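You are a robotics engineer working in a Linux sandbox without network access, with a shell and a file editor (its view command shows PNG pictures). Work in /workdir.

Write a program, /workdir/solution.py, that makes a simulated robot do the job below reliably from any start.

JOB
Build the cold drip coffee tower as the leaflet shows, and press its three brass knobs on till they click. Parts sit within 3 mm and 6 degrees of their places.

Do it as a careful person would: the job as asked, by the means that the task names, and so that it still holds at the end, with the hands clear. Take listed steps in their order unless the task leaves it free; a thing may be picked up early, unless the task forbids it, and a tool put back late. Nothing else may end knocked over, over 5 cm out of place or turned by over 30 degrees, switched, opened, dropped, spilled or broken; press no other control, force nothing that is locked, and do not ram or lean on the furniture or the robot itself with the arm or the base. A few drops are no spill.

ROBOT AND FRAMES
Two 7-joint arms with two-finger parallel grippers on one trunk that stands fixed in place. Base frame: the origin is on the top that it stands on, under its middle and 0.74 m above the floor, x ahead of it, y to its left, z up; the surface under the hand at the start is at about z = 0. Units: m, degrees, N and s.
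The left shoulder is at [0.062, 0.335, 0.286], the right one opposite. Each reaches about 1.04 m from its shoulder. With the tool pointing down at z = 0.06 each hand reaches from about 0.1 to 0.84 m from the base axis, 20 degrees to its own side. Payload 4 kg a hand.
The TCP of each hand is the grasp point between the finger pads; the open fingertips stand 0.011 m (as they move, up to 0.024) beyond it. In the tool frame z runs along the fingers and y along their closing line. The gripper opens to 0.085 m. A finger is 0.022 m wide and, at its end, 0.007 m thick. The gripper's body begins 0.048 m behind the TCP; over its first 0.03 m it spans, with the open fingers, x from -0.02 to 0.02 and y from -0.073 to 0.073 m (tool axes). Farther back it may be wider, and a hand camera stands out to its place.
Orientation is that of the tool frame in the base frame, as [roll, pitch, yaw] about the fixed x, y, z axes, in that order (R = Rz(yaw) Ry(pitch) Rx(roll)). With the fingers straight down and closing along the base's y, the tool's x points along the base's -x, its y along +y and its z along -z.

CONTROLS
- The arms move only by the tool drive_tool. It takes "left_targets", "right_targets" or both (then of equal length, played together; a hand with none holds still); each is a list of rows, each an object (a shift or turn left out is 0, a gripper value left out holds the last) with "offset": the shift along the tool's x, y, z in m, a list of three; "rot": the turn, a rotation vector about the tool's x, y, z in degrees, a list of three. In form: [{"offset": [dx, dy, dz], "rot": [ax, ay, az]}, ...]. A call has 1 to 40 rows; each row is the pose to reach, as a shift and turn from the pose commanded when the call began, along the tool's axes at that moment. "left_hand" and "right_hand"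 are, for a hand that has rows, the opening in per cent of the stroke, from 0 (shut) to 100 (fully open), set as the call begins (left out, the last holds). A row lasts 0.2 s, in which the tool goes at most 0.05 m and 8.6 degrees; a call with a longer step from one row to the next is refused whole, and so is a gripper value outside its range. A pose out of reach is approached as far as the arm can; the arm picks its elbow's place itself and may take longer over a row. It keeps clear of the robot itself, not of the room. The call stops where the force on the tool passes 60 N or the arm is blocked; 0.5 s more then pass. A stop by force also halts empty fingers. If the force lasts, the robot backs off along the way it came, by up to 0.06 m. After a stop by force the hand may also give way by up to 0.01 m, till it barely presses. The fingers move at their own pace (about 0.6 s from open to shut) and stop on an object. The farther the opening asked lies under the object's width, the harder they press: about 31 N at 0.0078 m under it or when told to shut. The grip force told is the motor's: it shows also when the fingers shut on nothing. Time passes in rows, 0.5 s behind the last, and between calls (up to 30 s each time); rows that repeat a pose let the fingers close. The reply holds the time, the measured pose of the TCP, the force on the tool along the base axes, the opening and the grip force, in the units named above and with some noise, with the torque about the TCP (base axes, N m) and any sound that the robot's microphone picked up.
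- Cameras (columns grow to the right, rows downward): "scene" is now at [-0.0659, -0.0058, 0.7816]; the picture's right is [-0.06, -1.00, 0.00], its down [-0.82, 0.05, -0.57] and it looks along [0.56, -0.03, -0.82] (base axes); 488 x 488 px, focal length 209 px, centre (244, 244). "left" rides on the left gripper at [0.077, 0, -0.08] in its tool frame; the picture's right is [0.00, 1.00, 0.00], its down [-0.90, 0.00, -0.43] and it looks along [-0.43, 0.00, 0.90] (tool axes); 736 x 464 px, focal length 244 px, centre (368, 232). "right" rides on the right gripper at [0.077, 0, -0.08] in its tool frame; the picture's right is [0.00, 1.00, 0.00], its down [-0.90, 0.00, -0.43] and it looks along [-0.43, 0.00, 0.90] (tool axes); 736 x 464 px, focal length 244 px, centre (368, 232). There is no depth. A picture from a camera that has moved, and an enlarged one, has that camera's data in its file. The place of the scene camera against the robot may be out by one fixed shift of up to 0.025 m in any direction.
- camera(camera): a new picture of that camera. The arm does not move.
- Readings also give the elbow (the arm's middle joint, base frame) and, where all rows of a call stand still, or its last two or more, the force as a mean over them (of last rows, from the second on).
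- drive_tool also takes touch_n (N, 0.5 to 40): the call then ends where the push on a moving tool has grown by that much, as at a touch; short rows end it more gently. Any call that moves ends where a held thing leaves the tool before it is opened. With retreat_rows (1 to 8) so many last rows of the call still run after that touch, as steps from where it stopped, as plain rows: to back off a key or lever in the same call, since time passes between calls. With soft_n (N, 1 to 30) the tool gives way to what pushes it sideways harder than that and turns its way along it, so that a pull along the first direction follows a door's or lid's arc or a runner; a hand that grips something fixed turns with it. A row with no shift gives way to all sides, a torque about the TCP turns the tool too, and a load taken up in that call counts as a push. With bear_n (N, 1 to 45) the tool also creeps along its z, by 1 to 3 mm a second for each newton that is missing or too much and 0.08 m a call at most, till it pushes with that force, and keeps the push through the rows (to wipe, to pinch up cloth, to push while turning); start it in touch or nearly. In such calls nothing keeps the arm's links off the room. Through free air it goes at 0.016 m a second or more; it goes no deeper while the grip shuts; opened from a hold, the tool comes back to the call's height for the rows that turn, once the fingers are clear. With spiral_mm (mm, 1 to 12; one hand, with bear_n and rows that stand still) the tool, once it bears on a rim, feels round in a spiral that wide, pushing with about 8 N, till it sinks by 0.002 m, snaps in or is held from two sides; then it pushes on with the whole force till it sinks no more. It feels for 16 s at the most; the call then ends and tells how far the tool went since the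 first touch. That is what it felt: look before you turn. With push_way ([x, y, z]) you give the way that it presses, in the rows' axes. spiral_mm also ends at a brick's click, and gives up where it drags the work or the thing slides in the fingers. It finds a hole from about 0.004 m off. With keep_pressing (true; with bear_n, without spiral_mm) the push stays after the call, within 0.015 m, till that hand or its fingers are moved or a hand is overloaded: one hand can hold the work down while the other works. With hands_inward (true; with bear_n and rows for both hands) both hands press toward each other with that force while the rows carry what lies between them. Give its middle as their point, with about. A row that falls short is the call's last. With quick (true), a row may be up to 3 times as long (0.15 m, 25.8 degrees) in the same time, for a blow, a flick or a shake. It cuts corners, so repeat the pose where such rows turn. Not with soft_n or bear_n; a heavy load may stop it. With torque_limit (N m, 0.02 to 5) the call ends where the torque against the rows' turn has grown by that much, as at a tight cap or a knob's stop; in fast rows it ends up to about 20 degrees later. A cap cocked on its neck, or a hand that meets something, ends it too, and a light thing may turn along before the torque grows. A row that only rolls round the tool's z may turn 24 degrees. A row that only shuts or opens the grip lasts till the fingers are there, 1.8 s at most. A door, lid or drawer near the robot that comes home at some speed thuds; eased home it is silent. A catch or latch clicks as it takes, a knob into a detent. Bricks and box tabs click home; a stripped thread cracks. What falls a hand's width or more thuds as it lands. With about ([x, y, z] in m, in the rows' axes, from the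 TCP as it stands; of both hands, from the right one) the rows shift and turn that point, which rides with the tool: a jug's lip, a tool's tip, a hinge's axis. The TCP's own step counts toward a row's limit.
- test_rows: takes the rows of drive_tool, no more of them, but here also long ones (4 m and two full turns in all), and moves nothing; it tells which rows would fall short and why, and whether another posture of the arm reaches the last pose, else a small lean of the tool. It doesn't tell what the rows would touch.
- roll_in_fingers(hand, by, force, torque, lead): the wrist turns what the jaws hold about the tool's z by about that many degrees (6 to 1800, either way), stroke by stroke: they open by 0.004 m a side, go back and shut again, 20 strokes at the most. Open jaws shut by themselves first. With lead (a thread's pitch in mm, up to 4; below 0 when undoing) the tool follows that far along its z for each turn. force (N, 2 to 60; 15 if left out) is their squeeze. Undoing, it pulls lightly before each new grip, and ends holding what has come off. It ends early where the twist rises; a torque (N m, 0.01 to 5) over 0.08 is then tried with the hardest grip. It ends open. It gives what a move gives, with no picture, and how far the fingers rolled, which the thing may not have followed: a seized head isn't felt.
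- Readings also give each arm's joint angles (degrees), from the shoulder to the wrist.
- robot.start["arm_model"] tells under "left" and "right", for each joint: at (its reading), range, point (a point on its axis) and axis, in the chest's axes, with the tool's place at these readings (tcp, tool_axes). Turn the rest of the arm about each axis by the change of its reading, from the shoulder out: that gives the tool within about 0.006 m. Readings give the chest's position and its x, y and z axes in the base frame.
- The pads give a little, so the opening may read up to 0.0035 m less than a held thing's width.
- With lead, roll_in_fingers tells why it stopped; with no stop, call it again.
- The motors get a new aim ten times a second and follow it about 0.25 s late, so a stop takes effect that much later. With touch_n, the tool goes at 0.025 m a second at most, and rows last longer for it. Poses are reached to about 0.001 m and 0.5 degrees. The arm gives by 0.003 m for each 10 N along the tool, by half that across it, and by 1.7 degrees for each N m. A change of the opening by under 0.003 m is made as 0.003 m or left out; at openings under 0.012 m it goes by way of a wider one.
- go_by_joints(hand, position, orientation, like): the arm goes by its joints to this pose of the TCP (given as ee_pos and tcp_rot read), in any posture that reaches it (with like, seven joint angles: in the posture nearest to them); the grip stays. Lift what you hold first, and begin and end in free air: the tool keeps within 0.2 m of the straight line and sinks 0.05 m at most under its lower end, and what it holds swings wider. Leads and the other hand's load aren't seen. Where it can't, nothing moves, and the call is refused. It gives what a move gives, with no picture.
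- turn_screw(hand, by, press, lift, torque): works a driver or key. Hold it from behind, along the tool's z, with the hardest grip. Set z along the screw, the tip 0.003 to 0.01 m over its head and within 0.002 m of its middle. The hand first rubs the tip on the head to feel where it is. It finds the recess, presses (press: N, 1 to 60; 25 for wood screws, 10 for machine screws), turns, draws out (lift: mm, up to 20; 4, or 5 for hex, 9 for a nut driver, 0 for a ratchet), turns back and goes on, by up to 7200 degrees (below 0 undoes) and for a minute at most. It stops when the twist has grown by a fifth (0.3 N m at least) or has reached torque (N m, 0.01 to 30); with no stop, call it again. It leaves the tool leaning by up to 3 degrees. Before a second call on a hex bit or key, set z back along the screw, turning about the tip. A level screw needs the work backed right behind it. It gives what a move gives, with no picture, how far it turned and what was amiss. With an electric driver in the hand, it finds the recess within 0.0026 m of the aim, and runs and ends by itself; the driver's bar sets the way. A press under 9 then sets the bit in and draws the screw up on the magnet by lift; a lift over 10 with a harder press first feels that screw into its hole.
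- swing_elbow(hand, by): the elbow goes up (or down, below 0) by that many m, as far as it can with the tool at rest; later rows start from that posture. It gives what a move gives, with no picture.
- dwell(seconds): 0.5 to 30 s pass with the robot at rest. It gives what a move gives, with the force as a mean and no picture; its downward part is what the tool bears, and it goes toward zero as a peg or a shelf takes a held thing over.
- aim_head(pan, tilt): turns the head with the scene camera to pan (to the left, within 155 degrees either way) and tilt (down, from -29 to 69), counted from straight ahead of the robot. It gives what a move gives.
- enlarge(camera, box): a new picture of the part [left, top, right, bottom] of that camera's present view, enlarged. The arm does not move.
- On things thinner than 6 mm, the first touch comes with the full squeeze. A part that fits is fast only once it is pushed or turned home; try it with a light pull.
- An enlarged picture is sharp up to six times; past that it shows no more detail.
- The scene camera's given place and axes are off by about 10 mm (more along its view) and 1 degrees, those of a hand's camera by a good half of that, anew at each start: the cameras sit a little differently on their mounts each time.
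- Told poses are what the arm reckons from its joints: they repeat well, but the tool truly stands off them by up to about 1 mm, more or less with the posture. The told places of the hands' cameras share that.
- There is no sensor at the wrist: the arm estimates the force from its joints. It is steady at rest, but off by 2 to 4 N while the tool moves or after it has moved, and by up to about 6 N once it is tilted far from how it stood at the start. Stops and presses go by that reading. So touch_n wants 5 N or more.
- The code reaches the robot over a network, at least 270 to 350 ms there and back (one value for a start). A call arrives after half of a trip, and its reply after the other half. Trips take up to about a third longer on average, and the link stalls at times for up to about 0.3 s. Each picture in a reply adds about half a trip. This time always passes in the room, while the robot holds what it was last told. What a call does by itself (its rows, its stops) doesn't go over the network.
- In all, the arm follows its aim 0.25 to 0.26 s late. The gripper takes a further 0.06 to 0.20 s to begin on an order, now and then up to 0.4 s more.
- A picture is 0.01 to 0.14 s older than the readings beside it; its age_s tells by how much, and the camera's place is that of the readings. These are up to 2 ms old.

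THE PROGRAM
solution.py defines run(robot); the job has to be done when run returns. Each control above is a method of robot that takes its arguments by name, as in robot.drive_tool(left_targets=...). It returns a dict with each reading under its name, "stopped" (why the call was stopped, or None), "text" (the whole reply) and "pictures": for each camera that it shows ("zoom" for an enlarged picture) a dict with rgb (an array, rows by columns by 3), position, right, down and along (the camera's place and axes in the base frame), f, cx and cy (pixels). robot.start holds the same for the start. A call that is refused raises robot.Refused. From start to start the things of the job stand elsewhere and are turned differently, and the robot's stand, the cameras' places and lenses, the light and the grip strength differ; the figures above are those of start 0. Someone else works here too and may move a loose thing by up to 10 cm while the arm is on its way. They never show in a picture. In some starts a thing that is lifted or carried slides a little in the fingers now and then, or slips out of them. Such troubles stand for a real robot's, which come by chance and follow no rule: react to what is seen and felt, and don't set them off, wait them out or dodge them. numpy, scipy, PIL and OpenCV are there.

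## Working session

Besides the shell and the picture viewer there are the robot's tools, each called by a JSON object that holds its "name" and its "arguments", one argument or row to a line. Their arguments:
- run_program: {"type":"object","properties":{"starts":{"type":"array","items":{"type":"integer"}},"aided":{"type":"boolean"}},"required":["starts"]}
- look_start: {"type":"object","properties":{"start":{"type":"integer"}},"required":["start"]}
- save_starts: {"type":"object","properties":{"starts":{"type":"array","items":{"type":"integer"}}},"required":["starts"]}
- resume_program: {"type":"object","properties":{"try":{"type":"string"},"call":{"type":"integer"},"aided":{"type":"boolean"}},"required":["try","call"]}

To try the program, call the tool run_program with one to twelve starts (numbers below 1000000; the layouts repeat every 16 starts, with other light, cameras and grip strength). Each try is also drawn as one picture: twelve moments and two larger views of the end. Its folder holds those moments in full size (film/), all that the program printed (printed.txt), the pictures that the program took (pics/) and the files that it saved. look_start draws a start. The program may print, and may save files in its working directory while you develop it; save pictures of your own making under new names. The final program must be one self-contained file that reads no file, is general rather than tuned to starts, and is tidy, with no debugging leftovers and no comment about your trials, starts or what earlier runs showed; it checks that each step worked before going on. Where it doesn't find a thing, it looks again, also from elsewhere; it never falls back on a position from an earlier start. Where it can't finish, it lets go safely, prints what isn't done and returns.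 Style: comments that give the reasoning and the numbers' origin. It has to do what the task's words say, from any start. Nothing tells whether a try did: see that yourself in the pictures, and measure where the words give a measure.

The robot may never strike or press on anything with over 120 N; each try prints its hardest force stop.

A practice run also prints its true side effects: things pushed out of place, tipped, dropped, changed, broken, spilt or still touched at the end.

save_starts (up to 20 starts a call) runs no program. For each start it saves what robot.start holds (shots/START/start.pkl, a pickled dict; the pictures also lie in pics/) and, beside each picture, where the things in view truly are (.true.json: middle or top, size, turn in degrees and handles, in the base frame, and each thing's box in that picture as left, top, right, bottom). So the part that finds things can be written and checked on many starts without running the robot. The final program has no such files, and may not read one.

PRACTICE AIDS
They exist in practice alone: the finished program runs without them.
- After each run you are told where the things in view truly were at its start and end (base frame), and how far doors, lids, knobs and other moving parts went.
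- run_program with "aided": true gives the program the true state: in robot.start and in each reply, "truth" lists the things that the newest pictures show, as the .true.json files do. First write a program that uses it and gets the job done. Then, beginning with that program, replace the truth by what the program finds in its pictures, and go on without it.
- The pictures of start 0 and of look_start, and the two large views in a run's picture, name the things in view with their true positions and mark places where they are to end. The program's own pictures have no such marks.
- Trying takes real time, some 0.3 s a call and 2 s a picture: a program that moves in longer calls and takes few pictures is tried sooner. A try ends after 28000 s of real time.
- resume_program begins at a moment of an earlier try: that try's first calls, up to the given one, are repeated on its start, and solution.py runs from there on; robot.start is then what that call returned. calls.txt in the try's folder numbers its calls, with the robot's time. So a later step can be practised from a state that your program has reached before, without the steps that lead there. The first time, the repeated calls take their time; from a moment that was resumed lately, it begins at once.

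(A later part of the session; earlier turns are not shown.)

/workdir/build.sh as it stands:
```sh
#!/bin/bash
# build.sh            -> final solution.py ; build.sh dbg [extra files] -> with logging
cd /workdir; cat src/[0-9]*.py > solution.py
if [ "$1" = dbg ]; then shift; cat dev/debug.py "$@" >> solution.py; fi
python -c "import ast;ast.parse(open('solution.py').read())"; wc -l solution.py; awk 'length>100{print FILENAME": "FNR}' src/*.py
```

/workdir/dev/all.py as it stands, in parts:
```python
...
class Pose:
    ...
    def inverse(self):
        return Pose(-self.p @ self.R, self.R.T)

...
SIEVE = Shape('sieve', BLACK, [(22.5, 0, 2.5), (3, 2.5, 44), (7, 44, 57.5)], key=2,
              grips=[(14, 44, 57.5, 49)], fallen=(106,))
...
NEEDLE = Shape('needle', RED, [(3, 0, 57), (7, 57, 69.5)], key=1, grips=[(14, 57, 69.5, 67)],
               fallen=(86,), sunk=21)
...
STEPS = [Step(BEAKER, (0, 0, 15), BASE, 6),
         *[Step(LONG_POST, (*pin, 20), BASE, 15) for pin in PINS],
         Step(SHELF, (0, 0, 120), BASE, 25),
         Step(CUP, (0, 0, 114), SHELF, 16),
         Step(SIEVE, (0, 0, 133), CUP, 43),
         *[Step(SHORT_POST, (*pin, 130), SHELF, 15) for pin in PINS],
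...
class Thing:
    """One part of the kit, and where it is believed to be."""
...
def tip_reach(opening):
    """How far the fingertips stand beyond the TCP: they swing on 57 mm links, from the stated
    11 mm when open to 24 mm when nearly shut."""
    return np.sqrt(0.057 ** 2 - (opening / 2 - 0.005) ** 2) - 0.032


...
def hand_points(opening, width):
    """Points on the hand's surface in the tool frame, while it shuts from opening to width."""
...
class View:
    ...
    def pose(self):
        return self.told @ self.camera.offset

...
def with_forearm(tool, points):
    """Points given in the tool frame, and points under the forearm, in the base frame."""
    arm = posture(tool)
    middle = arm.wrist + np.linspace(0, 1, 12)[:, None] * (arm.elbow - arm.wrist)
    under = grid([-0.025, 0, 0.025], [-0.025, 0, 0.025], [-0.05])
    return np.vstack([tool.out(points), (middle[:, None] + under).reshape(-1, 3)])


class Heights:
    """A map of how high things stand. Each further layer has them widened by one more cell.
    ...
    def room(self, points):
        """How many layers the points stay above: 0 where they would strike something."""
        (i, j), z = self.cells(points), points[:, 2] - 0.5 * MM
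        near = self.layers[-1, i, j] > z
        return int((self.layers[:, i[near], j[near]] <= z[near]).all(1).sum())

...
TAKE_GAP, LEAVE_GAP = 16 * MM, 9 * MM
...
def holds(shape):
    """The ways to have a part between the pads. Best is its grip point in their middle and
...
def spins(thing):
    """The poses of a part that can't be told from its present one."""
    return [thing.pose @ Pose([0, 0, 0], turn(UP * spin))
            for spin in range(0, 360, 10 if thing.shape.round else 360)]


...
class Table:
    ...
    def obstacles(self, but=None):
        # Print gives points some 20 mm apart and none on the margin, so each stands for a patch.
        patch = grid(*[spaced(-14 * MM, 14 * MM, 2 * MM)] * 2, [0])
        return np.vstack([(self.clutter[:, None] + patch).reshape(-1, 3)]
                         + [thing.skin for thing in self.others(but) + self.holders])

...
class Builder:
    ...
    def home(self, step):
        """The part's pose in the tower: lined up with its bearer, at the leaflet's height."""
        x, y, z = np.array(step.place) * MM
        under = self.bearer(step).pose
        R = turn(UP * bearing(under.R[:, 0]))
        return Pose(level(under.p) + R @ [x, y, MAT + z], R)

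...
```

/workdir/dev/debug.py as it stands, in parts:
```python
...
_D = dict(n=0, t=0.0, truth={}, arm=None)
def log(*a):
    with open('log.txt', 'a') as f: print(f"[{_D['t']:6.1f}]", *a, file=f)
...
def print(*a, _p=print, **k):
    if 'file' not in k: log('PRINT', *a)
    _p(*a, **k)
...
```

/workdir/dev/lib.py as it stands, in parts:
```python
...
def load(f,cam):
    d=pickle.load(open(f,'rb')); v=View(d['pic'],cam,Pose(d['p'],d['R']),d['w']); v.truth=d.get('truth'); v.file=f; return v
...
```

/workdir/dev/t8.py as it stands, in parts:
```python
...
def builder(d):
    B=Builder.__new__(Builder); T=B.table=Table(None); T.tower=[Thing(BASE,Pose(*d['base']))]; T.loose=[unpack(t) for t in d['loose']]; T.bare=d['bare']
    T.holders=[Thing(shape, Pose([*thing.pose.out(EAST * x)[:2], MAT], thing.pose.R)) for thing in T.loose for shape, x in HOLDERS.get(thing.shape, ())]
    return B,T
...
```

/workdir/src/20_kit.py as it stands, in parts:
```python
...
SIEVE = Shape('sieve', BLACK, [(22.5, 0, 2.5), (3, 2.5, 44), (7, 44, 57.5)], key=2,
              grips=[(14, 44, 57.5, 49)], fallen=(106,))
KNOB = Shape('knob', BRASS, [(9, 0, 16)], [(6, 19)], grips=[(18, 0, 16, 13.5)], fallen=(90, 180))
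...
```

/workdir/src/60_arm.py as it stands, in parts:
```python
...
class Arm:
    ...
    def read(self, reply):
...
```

```bash
cd /workdir && cat dev/lib.py dev/debug.py dev/t8.py dev/mk_states.py
```

```text
import glob,pickle,sys,os
src=''.join(open(f).read() for f in sorted(glob.glob('/workdir/src/[0-9]*.py')))
exec(compile(src,'/workdir/dev/all.py','exec'),globals()); open('/workdir/dev/all.py','w').write(src)
NAMES={'long post':LONG_POST,'short post':SHORT_POST,'tower shelf':SHELF,'coffee beaker':BEAKER,'amber grounds cup':CUP,'spreader sieve':SIEVE,'blue water bowl':BOWL,'valve needle':NEEDLE,'bowl lid':LID,'brass knob':KNOB,'tower base':BASE}
def load(f,cam):
    d=pickle.load(open(f,'rb')); v=View(d['pic'],cam,Pose(d['p'],d['R']),d['w']); v.truth=d.get('truth'); v.file=f; return v
def from_truth(t):
    s=NAMES[t['name']]; R=turn(UP*t['yaw']); return Thing(s,Pose(np.array(t['centre'])-R@s.middle,R))
def draw(v,things,others=(),sc=1,crop=None):
    im=cv2.resize(v.rgb,None,fx=sc,fy=sc,interpolation=cv2.INTER_CUBIC)
    for t in things:
        for p in v.edges(t,others)[1]: cv2.circle(im,tuple(int(round(c)) for c in (p+.5)*sc-.5),1,(255,0,255),-1)
    if crop:
        c=((v.project(things[0].middle)+.5)*sc).astype(int); im=cv2.copyMakeBorder(im,crop,crop,crop,crop,0); c=np.clip(c,0,v.size*sc-1)
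        im=im[c[1]+crop//2:c[1]+crop//2+crop,c[0]+crop//2:c[0]+crop//2+crop].copy()
    return im
def save(name,ims,cols):
    ims=list(ims)
    while len(ims)%cols: ims.append(ims[0]*0)
    cv2.imwrite(name,np.vstack([np.hstack(ims[i:i+cols]) for i in range(0,len(ims),cols)])[:,:,::-1])
def label(im,s):
    cv2.putText(im,s,(2,12),0,.42,(255,255,0),1); return im
np.set_printoptions(precision=2,suppress=True,linewidth=200)
def calib(run):
    cam=Camera(); V=[load(f,cam) for f in sorted(glob.glob(run+'/*cal[012].pkl'))]
    o=V[0].tool.p*[1,1,0]+UP*MAT; b=Thing(BASE,Pose(o,turn(UP*135)))
    refine(b,V,[.01,.01,1e-4,.1,.1,2],reach=.008,calibrate=True); refine(b,V,[.01,.01,1e-4,.1,.1,2],reach=.002,calibrate=True)
    ring=b.pose.out(circle(0,.012,.12,0,.005)[0]); px=np.vstack([v.sample(v.smooth,v.project(ring)[None])[0][v.shows(v.project(ring))&~v.blocked(ring,[])] for v in V])
    px=px[px.min(1)>.7*px.max(1)]; cam.white=np.median(px[px.sum(1)>=np.median(px.sum(1))],0)
    return cam,b,V
def calib2(run):
    cam,b,V=calib(run); S=[load(f,cam) for f in sorted(glob.glob(run+'/survey*.pkl'))]
    refine(b,V+S,[.01,.01,1e-4,.1,.1,2],reach=.004,calibrate=True)
    return cam,b,V,S
def draw2(v,t,others=(),size=380):
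    pts,px,ac=v.edges(t,others); near=max(1.3,.5*MM*v.f/norm(t.middle-v.pose.p))
    gap,clear=v.nearest_edges(px,ac,.6*near); ok=(np.abs(gap)<near)&(clear>.3)
    lo,hi=px.min(0),px.max(0); c=(lo+hi)/2; sc=size/((hi-lo).max()*1.15)
    M=np.array([[sc,0,size/2-sc*c[0]],[0,sc,size/2-sc*c[1]]]); im=cv2.warpAffine(v.rgb,M,(size,size),flags=cv2.INTER_CUBIC)
    im=(255*(im/255.)**.7).astype(np.uint8)
    for p,o in zip(px,ok): cv2.circle(im,tuple(int(round(x)) for x in M@[*p,1]),1,(0,255,0) if o else (255,0,255),-1)
    return im
SH={s.name:s for s in [*NAMES.values(),PEG,BLOCK,RAIL]}
def unpack(t): return Thing(SH[t[0]],Pose(t[1],t[2]))


# ---- development only
import pickle, time, traceback, os
np.set_printoptions(precision=1, suppress=True, linewidth=250)
_D = dict(n=0, t=0.0, truth={}, arm=None)
def log(*a):
    with open('log.txt', 'a') as f: print(f"[{_D['t']:6.1f}]", *a, file=f)
_NAMES = {'long post':'long post','short post':'short post','tower shelf':'shelf','coffee beaker':'beaker','amber grounds cup':'cup','spreader sieve':'sieve','blue water bowl':'bowl','valve needle':'needle','bowl lid':'lid','brass knob':'knob','tower base':'base'}
def _err(thing):
    c = [(norm(thing.middle - k['centre']), k) for k in _D.get('last_truth') or [] if _NAMES.get(k['name']) == thing.shape.name]
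    if not c: return ''
    e, k = min(c, key=lambda x: x[0])
    return f"err {(thing.middle - k['centre']) * 1e3} true tilt {k['tilt']}"
def _say(thing): return f"{thing.shape.name} {thing.middle * 1e3} tilt {thing.tilt:.1f} {_err(thing)}"
class _Robot:
    def __init__(s, robot): s.r = robot; s.start = robot.start; s.Refused = robot.Refused; s.calls = 0
    def __getattr__(s, name):
        def call(**kw):
            s.calls += 1
            try: r = getattr(s.r, name)(**kw)
            except s.r.Refused as e:
                log('REFUSED', name, e); raise
            _D['t'] = r['time_s']
            if name == 'enlarge': _D['last_truth'] = r.get('truth'); _D['pic'] = r['pictures']['zoom']
            else:
                opts = {k: v for k, v in kw.items() if not k.endswith('targets')}
                heard = re.findall('heard:.*', r['text'])
                log(f'  #{s.calls}', name[:5], len(kw.get('right_targets', [])), {k: np.round(v, 1).tolist() for k, v in opts.items() if k != 'hand'}, '->', np.array(r['right_ee_pos']) * 1e3, 'F', r['right_wrist_force'], 'w', round(r['right_width'] * 1e3, 1), 'q', np.round(r['right_joint angles']).astype(int), 'ez', round(r['right_elbow'][2], 2), (r['stopped'] or '')[:95].replace('(right hand)', ''), *heard)
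                if 'spiral_mm' in kw: log(r['text'][-300:])
            return r
        return call
_look = Arm.look
def look(self, *a, **k):
    v = _look(self, *a, **k); _D['n'] += 1; v.n = _D['n']
    os.makedirs('v', exist_ok=True)
    pic = dict(_D['pic']); pic['rgb'] = cv2.imencode('.png', pic['rgb'])[1]
    pickle.dump(dict(pic=pic, p=v.tool.p, R=v.tool.R, w=self.opening, truth=_D['last_truth'], error=self.camera.error, white=self.camera.white), open(f"v/{v.n:03d}.pkl", 'wb'))
    return v
Arm.look = look
_fit = fit
def fit(thing, views, slack, others, frame=np.eye(3), starts=None):
    before = thing.middle; p0 = thing.pose
    m = _fit(thing, views, slack, others, frame, starts); _D['k'] = _D.get('k', 0) + 1
    pack = lambda t: (t.shape.name, t.pose.p, t.pose.R)
    pickle.dump(dict(thing=pack(thing), before=(p0.p, p0.R), views=[v.n for v in views], slack=slack, others=[pack(t) for t in others], frame=frame, starts=[(s.p, s.R) for s in starts or []], error=views[0].camera.error, white=views[0].camera.white, merit=m), open(f"v/fit{_D['k']:03d}.pkl", 'wb'))
    log(f"FIT{_D['k']}", [v.n for v in views], f'{m:.2f}', 'moved', (thing.middle - before) * 1e3, _say(thing))
    return m
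_search = search
def search(shape, views, *a, **k):
    t0 = time.process_time(); F = _search(shape, views, *a, **k)
    log('SEARCH', shape.name, [v.n for v in views], f'{time.process_time() - t0:.1f}s', *[f'\n          {m:.2f} {_say(t)}' for m, t in F]); return F
_choose = Builder.choose
def choose(self, step):
    t0 = time.process_time(); log('=====', step.shape.name, len(self.table.tower))
    pack = lambda t: (t.shape.name, t.pose.p, t.pose.R); T = self.table
    pickle.dump(dict(tower=[pack(t) for t in T.tower], loose=[pack(t) for t in T.loose], holders=[pack(t) for t in T.holders], clutter=T.clutter, bare=T.bare, error=self.arm.camera.error, white=self.arm.camera.white), open(f"v/state{self.arm.robot.calls:03d}.pkl", 'wb'))
    thing, plan, entry, final = r = _choose(self, step); leave = plan.goal @ plan.hold.pose.inverse()
    log('PLAN', _say(thing), f'cost {plan.cost:.2f} hold {plan.hold.cost:.1f} final {final} take tilt {angle(plan.take.axis, -UP):.0f} head {bearing(-plan.take.R[:, 0]):.0f} leave tilt {angle(leave.axis, -UP):.0f} head {bearing(-leave.R[:, 0]):.0f} {time.process_time() - t0:.1f}s')
    return r
Builder.choose = choose
_lower = Builder.lower
def lower(self, tool, entry):
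    ok = _lower(self, tool, entry); log('LOWER', ok, (self.arm.pose.p - tool.p) * 1e3); return ok
Builder.lower = lower
_explore = Table.explore
def explore(self):
    _explore(self); c = self.arm.camera
    log('CAL', c.error[:3] * 1e3, np.degrees(c.error[3:]) * 10, c.white, self.tower[0].pose.p * 1e3, bearing(self.tower[0].pose.R[:, 0]), 'clutter', len(self.clutter), 'bare', len(self.bare))
Table.explore = explore
def print(*a, _p=print, **k):
    if 'file' not in k: log('PRINT', *a)
    _p(*a, **k)
_run = run
def run(robot):
    try: _run(_Robot(robot))
    except Exception:
        log(traceback.format_exc()); raise
    log('END cpu', time.process_time())
from lib import *
import time
def builder(d):
    B=Builder.__new__(Builder); T=B.table=Table(None); T.tower=[Thing(BASE,Pose(*d['base']))]; T.loose=[unpack(t) for t in d['loose']]; T.bare=d['bare']
    T.holders=[Thing(shape, Pose([*thing.pose.out(EAST * x)[:2], MAT], thing.pose.R)) for thing in T.loose for shape, x in HOLDERS.get(thing.shape, ())]
    return B,T
def check(path,start):
    st=max(norm(b.p-a.p) for a,b in zip([start]+path,path)); an=max(norm(turn_vector(a.R.T@b.R)) for a,b in zip([start]+path,path))
    P=[posture(p) for p in path]
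    return f"n{len(path)} step {st*1e3:.0f} {an:.1f} str {max(p.stretch for p in P):.3f} bend {min(p.bend for p in P):.0f}-{max(p.bend for p in P):.0f} roll {max(abs(p.roll) for p in P):.0f} zmax {max(p.p[2] for p in path):.2f}"
if __name__=='__main__':
  for s in sys.argv[1:]:
    B,T=builder(pickle.load(open(f'state_{s}.pkl','rb'))); pose=HOME; print('start',s)
    for step in STEPS:
        t0=time.time(); thing,plan,entry,final=B.choose(step); t1=time.time()-t0
        leave=plan.goal@plan.hold.pose.inverse(); w=plan.hold.width
        H=Heights(T.obstacles(thing),thing.skin); r1=H.room(with_forearm(plan.take,hand_points(w+TAKE_GAP,w))); r2=Heights(T.obstacles(thing)).room(with_forearm(leave,hand_points(w+LEAVE_GAP,w)))
        over=plan.take.shifted(UP*.08); t0=time.time()
        a=check(route(pose,over,hand_points(.04,0),Heights(T.obstacles())),pose); t2=time.time()-t0
        T.loose.remove(thing); pts=np.vstack([hand_points(round(w,2),0),plan.hold.pose.out(thing.shape.skin[::3])])
        pose=leave.shifted(UP*(entry+.02)); b=check(route(plan.take,pose,pts,Heights(T.obstacles())),plan.take)
        print(f"{step.shape.name:10s} {t1:.1f}s {t2:.1f}s c{plan.cost:5.2f} h{plan.hold.cost:.1f} {final*1} t{thing.tilt:2.0f} tilt {angle(plan.take.axis,-UP):2.0f}/{angle(leave.axis,-UP):2.0f} head {bearing(-plan.take.R[:,0])%360:3.0f}/{bearing(-leave.R[:,0])%360:3.0f} room {r1:2d}/{r2:2d} | {a} | {b}")
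        T.tower.append(Thing(step.shape,B.home(step)))
from lib import *
out={}
for run in sorted(glob.glob('/workdir/runs/008_*'))[int(sys.argv[1])::2]:
    cam=Camera(); V=[load(f,cam) for f in sorted(glob.glob(run+'/cal[012].pkl'))]; S=[load(f,cam) for f in sorted(glob.glob(run+'/survey*.pkl'))]
    cam.balance(S[:1]); F=search(BASE,S[:1],tiles(HOME.p,.55),[]); base=F[0][1]
    cam.balance(S); base.pose=resting(BASE,0,bearing(base.pose.R[:,0]),MAT).shifted(level(base.pose.p))
    refine(base,S,ON_MAT,reach=8*MM,calibrate=True); e1=cam.error.copy()
    for reach in 8*MM,4*MM,2*MM: refine(base,S+V,ON_MAT,reach=reach,calibrate=True)
    c2,b2,_,_=calib2(run)
    T=Table(None); T.tower=[base]; T.note_bare_mat(S); faint=T.take_stock(S,T.kit_tiles(.22),False)
    print(run[-8:],round(F[0][0],2),round(support(base,V),2),(cam.error-c2.error)[:3]*1e3,(base.pose.p-b2.pose.p)*1e3,cam.white/c2.white,len(T.loose),len(faint),len(T.bare),flush=True)
    pickle.dump(dict(base=(base.pose.p,base.pose.R),loose=[(t.shape.name,t.pose.p,t.pose.R) for t in T.loose],bare=T.bare),open(f'/workdir/dev/state_{run.split("start")[1]}.pkl','wb'))
```

View /workdir/start0/pics/000_scene.png

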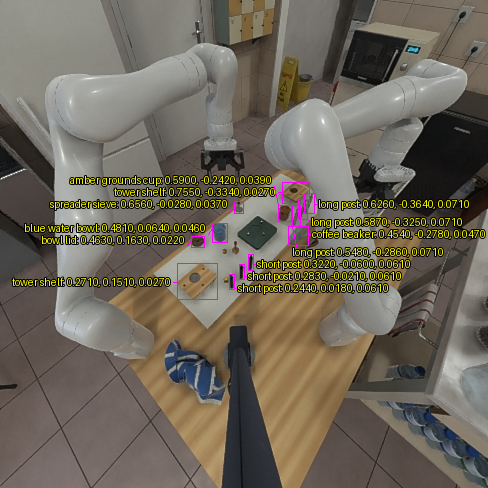

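```bash
cd /workdir; ls pics runs; cd dev; cat > t9.py <<'EOF'
from t8 import *
B,T=builder(pickle.load(open(f'state_1.pkl','rb')))
for step in STEPS:
    if step.shape in (SIEVE,NEEDLE):
        thing=[t for t in T.loose if t.shape is step.shape][0]
        obs=T.obstacles(thing); here,there=Heights(obs,thing.skin),Heights(obs)
        goal=B.home(step)
        for h in holds(step.shape):
            if abs(h.pose.R[2,2]+1)<1e-6 and abs(h.pose.p[0])<1e-6:
                back=h.pose.inverse()
                r1=max(here.room(with_forearm(p@back,hand_points(h.width+TAKE_GAP,h.width))) for p in spins(thing))
                r2=max(there.room(with_forearm(p@back,hand_points(h.width+LEAVE_GAP,h.width))) for p in spins(Thing(step.shape,goal)))
                print(step.shape.name,h.cost,h.pose.p*1e3,'tip at',(h.pose.p[2]-tip_reach(h.width))*1e3,r1,r2)
    t=[t for t in T.loose if t.shape is step.shape][0]; T.loose.remove(t); T.tower.append(Thing(step.shape,B.home(step)))
EOF
OMP_NUM_THREADS=1 python t9.py
```

```text
pics:
d_ambercup.png
d_bluebowl.png
d_bowllid.png
d_brassknob.png
d_coffeebeaker.png
d_longpost.png
d_shortpost.png
d_spreadersieve.png
d_valveneedle.png
leaf.png
leaf0.png
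leaf1.png
leaf2.png
m1.png
m2.png
m3.png
scenes0.png
scenes1.png

runs:
002_start1
003_start0
004_start0
005_start0
006_start0
007_start0
007_start14
007_start2
007_start6
008_start1
008_start10
008_start11
008_start15
008_start16
008_start22
008_start3
008_start30
008_start4
008_start5
008_start7
008_start8
009_start16
010_start17
010_start18
010_start20
010_start24
011_start18
sieve 0.0 [-0.    0.   63.96] tip at 39.0 11 2
sieve 1.5 [-0.    0.   60.96] tip at 36.0 11 2
sieve 1.5 [-0.    0.   66.96] tip at 42.0 11 2
sieve 3.0 [-0.    0.   69.96] tip at 45.00000000000001 11 11
sieve 6.5 [-0.    0.   72.96] tip at 48.00000000000001 11 11
needle 0.0 [-0.    0.   81.96] tip at 57.0 11 1
needle 1.5 [-0.    0.   78.96] tip at 54.0 11 1
needle 3.5 [-0.    0.   84.96] tip at 60.00000000000001 11 3
needle 8.0 [-0.    0.   87.96] tip at 63.0 11 3
```

```bash
cd /workdir && sed -i 's/grips=\[(14, 44, 57.5, 49)\]/grips=[(14, 44, 57.5, 54.5)]/' src/20_kit.py && ./build.sh dbg
```

```text
1611 solution.py
src/50_planning.py: 185
src/70_table.py: 130
src/70_table.py: 149
```

{"name": "run_program", "arguments": {
  "starts": [33,34],
  "aided": true
}}

```text
start 33: the program crashed; ended at 20 s after 5 calls; force stops 0; side effects: none; picture: runs/012_start33/film.png
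truly, at the start (base frame, m): long post middle [0.555, -0.293, 0.071], turned 135.0 degrees; short post middle [0.251, 0.011, 0.061], turned 135.0 degrees; long post middle [0.516, -0.254, 0.071], turned 135.0 degrees; short post middle [0.212, 0.05, 0.061], turned 135.0 degrees; long post middle [0.477, -0.216, 0.071], turned 135.0 degrees; short post middle [0.173, 0.088, 0.061], turned 135.0 degrees; tower shelf middle [0.685, -0.263, 0.027], turned 135.0 degrees; tower shelf middle [0.2, 0.221, 0.027], turned 135.0 degrees; coffee beaker middle [0.578, -0.002, 0.05], turned 14.0 degrees; amber grounds cup middle [0.552, -0.157, 0.039], turned 132.0 degrees; spreader sieve middle [0.686, -0.041, 0.037], turned 60.0 degrees; blue water bowl middle [0.41, 0.134, 0.046], turned 135.0 degrees; valve needle middle [0.336, 0.067, 0.045], turned 135.0 degrees; bowl lid middle [0.523, 0.091, 0.022], turned 161.0 degrees; brass knob middle [0.296, 0.116, 0.018], turned 30.0 degrees; brass knob middle [0.323, 0.022, 0.018], turned -179.0 degrees
truly, at the end (base frame, m): long post middle [0.555, -0.293, 0.071], turned 135.0 degrees; short post middle [0.251, 0.011, 0.061], turned 135.0 degrees; long post middle [0.516, -0.254, 0.071], turned 135.0 degrees; short post middle [0.212, 0.05, 0.061], turned 135.0 degrees; long post middle [0.477, -0.216, 0.071], turned 135.0 degrees; short post middle [0.173, 0.088, 0.061], turned 135.0 degrees; tower shelf middle [0.685, -0.263, 0.027], turned 135.0 degrees; tower shelf middle [0.2, 0.221, 0.027], turned 135.0 degrees; coffee beaker middle [0.578, -0.002, 0.05], turned 14.0 degrees; amber grounds cup middle [0.552, -0.157, 0.039], turned 132.0 degrees; spreader sieve middle [0.686, -0.041, 0.037], turned 60.0 degrees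; blue water bowl middle [0.41, 0.134, 0.046], turned 135.0 degrees; valve needle middle [0.336, 0.067, 0.045], turned 135.0 degrees; bowl lid middle [0.523, 0.091, 0.022], turned 161.0 degrees; brass knob middle [0.296, 0.116, 0.018], turned 30.0 degrees; brass knob middle [0.323, 0.022, 0.018], turned -179.0 degrees
Traceback (most recent call last):
  File "solution.py", line 1608, in run
    try: _run(_Robot(robot))
         ~~~~^^^^^^^^^^^^^^^
  File "solution.py", line 1527, in run
    builder.build()
    ~~~~~~~~~~~~~^^
  File "solution.py", line 1272, in build
    self.table.explore()
    ~~~~~~~~~~~~~~~~~~^^
  File "solution.py", line 1600, in explore
    _explore(self); c = self.arm.camera
    ~~~~~~~~^^^^^^
  File "solution.py", line 1178, in explore
    base, pairs = self.find_base(), []
                  ~~~~~~~~~~~~~~^^
  File "solution.py", line 1169, in find_base
    view = self.arm.look()
  File "solution.py", line 1567, in look
    v = _look(self, *a, **k); _D['n'] += 1; v.n = _D['n']
  File "solution.py", line 1054, in look
    reply = self.read(self.robot.enlarge(camera='right', box=box))
                      ~~~~~~~~~~~~~~~~~~^^^^^^^^^^^^^^^^^^^^^^^^^
  File "solution.py", line 1556, in call
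    _D['t'] = r['time_s']
              ~^^^^^^^^^^
KeyError: 'time_s'

start 34: the program crashed; ended at 17 s after 5 calls; force stops 0; side effects: none; picture: runs/012_start34/film.png
truly, at the start (base frame, m): long post middle [0.591, -0.399, 0.071], turned 135.0 degrees; short post middle [0.286, -0.095, 0.061], turned 135.0 degrees; long post middle [0.552, -0.361, 0.071], turned 135.0 degrees; short post middle [0.247, -0.057, 0.061], turned 135.0 degrees; long post middle [0.513, -0.322, 0.071], turned 135.0 degrees; short post middle [0.209, -0.018, 0.061], turned 135.0 degrees; tower shelf middle [0.72, -0.369, 0.027], turned 135.0 degrees; tower shelf middle [0.235, 0.115, 0.027], turned 135.0 degrees; coffee beaker middle [0.636, -0.092, 0.05], turned 51.0 degrees; amber grounds cup middle [0.746, -0.203, 0.039], turned -29.0 degrees; spreader sieve middle [0.589, -0.225, 0.037], turned -32.0 degrees; blue water bowl middle [0.489, -0.008, 0.046], turned 140.0 degrees; valve needle middle [0.371, -0.039, 0.045], turned 135.0 degrees; bowl lid middle [0.127, 0.076, 0.022], turned -134.0 degrees; brass knob middle [0.347, -0.078, 0.018], turned -32.0 degrees; brass knob middle [0.376, 0.041, 0.018], turned 107.0 degrees
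truly, at the end (base frame, m): long post middle [0.591, -0.399, 0.071], turned 135.0 degrees; short post middle [0.286, -0.095, 0.061], turned 135.0 degrees; long post middle [0.552, -0.361, 0.071], turned 135.0 degrees; short post middle [0.247, -0.057, 0.061], turned 135.0 degrees; long post middle [0.513, -0.322, 0.071], turned 135.0 degrees; short post middle [0.209, -0.018, 0.061], turned 135.0 degrees; tower shelf middle [0.72, -0.369, 0.027], turned 135.0 degrees; tower shelf middle [0.235, 0.115, 0.027], turned 135.0 degrees; coffee beaker middle [0.636, -0.092, 0.05], turned 51.0 degrees; amber grounds cup middle [0.746, -0.203, 0.039], turned -29.0 degrees; spreader sieve middle [0.589, -0.225, 0.037], turned -32.0 degrees; blue water bowl middle [0.489, -0.008, 0.046], turned 140.0 degrees; valve needle middle [0.371, -0.039, 0.045], turned 135.0 degrees; bowl lid middle [0.127, 0.076, 0.022], turned -134.0 degrees; brass knob middle [0.347, -0.078, 0.018], turned -32.0 degrees; brass knob middle [0.376, 0.041, 0.018], turned 107.0 degrees
Traceback (most recent call last):
  File "solution.py", line 1608, in run
    try: _run(_Robot(robot))
         ~~~~^^^^^^^^^^^^^^^
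  File "solution.py", line 1527, in run
    builder.build()
    ~~~~~~~~~~~~~^^
  File "solution.py", line 1272, in build
    self.table.explore()
    ~~~~~~~~~~~~~~~~~~^^
  File "solution.py", line 1600, in explore
    _explore(self); c = self.arm.camera
    ~~~~~~~~^^^^^^
  File "solution.py", line 1178, in explore
    base, pairs = self.find_base(), []
                  ~~~~~~~~~~~~~~^^
  File "solution.py", line 1169, in find_base
    view = self.arm.look()
  File "solution.py", line 1567, in look
    v = _look(self, *a, **k); _D['n'] += 1; v.n = _D['n']
  File "solution.py", line 1054, in look
    reply = self.read(self.robot.enlarge(camera='right', box=box))
                      ~~~~~~~~~~~~~~~~~~^^^^^^^^^^^^^^^^^^^^^^^^^
  File "solution.py", line 1556, in call
    _D['t'] = r['time_s']
              ~^^^^^^^^^^
KeyError: 'time_s'
```

```bash
cd /workdir && python - <<'EOF'
import re
p='src/60_arm.py'; s=open(p).read()
s=s.replace("reply = self.read(self.robot.enlarge(camera='right', box=box))","reply = self.robot.enlarge(camera='right', box=box)")
open(p,'w').write(s)
p='dev/debug.py'; s=open(p).read()
s=s.replace("_D['t'] = r['time_s']","_D['t'] = r.get('time_s', _D['t'])")
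s=s.replace("if name == 'enlarge': _D['last_truth']","if name == 'enlarge' and not _D['n']: log(list(r), r['text'], {k: v for k, v in r['pictures']['zoom'].items() if k != 'rgb'})\n            if name == 'enlarge': _D['last_truth']")
open(p,'w').write(s)
EOF
./build.sh dbg; cat runs/012_start33/log.txt | cut -c1-250 | head
```

```text
1612 solution.py
src/50_planning.py: 185
src/70_table.py: 130
src/70_table.py: 149
[   6.1]   #1 drive 0 {} -> [ 384.1 -252.   354. ] F [0.0, -0.1, 0.0] w 85.3 q [124 -30  76  96  29  91 131] ez 0.65 
[   7.3]   #2 drive 2 {} -> [ 384.2 -252.5  390.7] F [-0.2, -2.0, -1.5] w 85.3 q [124 -29  75  90  28  97 132] ez 0.66 
[  17.8]   #3 go_by 0 {'position': [0.4, -0.3, 0.4], 'like': [11, 10, 0, 80, 0, 90, -56], 'orientation': [180.0, 0.0, -45.0]} -> [ 430.  -259.7  390.2] F [0.9, -0.9, 0.5] w 85.3 q [ 12   8   2  82   0  89 -55] ez 0.7 
[  19.7]   #4 drive 5 {} -> [ 430.  -259.7  390.1] F [0.9, -0.9, 0.6] w 85.3 q [ 12   8   2  82   0  89 -55] ez 0.7 
[  19.7] Traceback (most recent call last):
  File "solution.py", line 1608, in run
    try: _run(_Robot(robot))
         ~~~~^^^^^^^^^^^^^^^
  File "solution.py", line 1527, in run
    builder.build()
```

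{"name": "run_program", "arguments": {
  "starts": [33],
  "aided": true
}}

```text
start 33: the program ran to its end; ended at 750 s after 281 calls; force stops 0; side effects: none; picture: runs/013_start33/film.png
truly, at the start (base frame, m): long post middle [0.555, -0.293, 0.071], turned 135.0 degrees; short post middle [0.251, 0.011, 0.061], turned 135.0 degrees; long post middle [0.516, -0.254, 0.071], turned 135.0 degrees; short post middle [0.212, 0.05, 0.061], turned 135.0 degrees; long post middle [0.477, -0.216, 0.071], turned 135.0 degrees; short post middle [0.173, 0.088, 0.061], turned 135.0 degrees; tower shelf middle [0.685, -0.263, 0.027], turned 135.0 degrees; tower shelf middle [0.2, 0.221, 0.027], turned 135.0 degrees; coffee beaker middle [0.578, -0.002, 0.05], turned 14.0 degrees; amber grounds cup middle [0.552, -0.157, 0.039], turned 132.0 degrees; spreader sieve middle [0.686, -0.041, 0.037], turned 60.0 degrees; blue water bowl middle [0.41, 0.134, 0.046], turned 135.0 degrees; valve needle middle [0.336, 0.067, 0.045], turned 135.0 degrees; bowl lid middle [0.523, 0.091, 0.022], turned 161.0 degrees; brass knob middle [0.296, 0.116, 0.018], turned 30.0 degrees; brass knob middle [0.323, 0.022, 0.018], turned -179.0 degrees
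truly, at the end (base frame, m): long post middle [0.398, -0.062, 0.091], turned -178.0 degrees; short post middle [0.398, -0.062, 0.191], turned 71.0 degrees; long post middle [0.399, 0.007, 0.091], turned 101.0 degrees; short post middle [0.468, -0.059, 0.191], turned 100.0 degrees; long post middle [0.468, -0.059, 0.091], turned 81.0 degrees; short post middle [0.399, 0.008, 0.191], turned 82.0 degrees; tower shelf middle [0.422, -0.037, 0.133], turned 136.0 degrees; tower shelf middle [0.422, -0.037, 0.227], turned 136.0 degrees; coffee beaker middle [0.43, -0.029, 0.065], turned 24.0 degrees; amber grounds cup middle [0.431, -0.028, 0.153], turned 148.0 degrees; spreader sieve middle [0.43, -0.028, 0.17], turned 66.0 degrees; blue water bowl middle [0.432, -0.028, 0.254], turned 120.0 degrees; valve needle middle [0.432, -0.028, 0.255], turned 150.0 degrees; bowl lid middle [0.432, -0.028, 0.299], turned 158.0 degrees; brass knob middle [0.398, -0.062, 0.242], turned -24.0 degrees; brass knob middle [0.468, -0.059, 0.242], turned 127.0 degrees
beaker: it would not go into its place
short post: it is not seen in its place
The tower is built.
```

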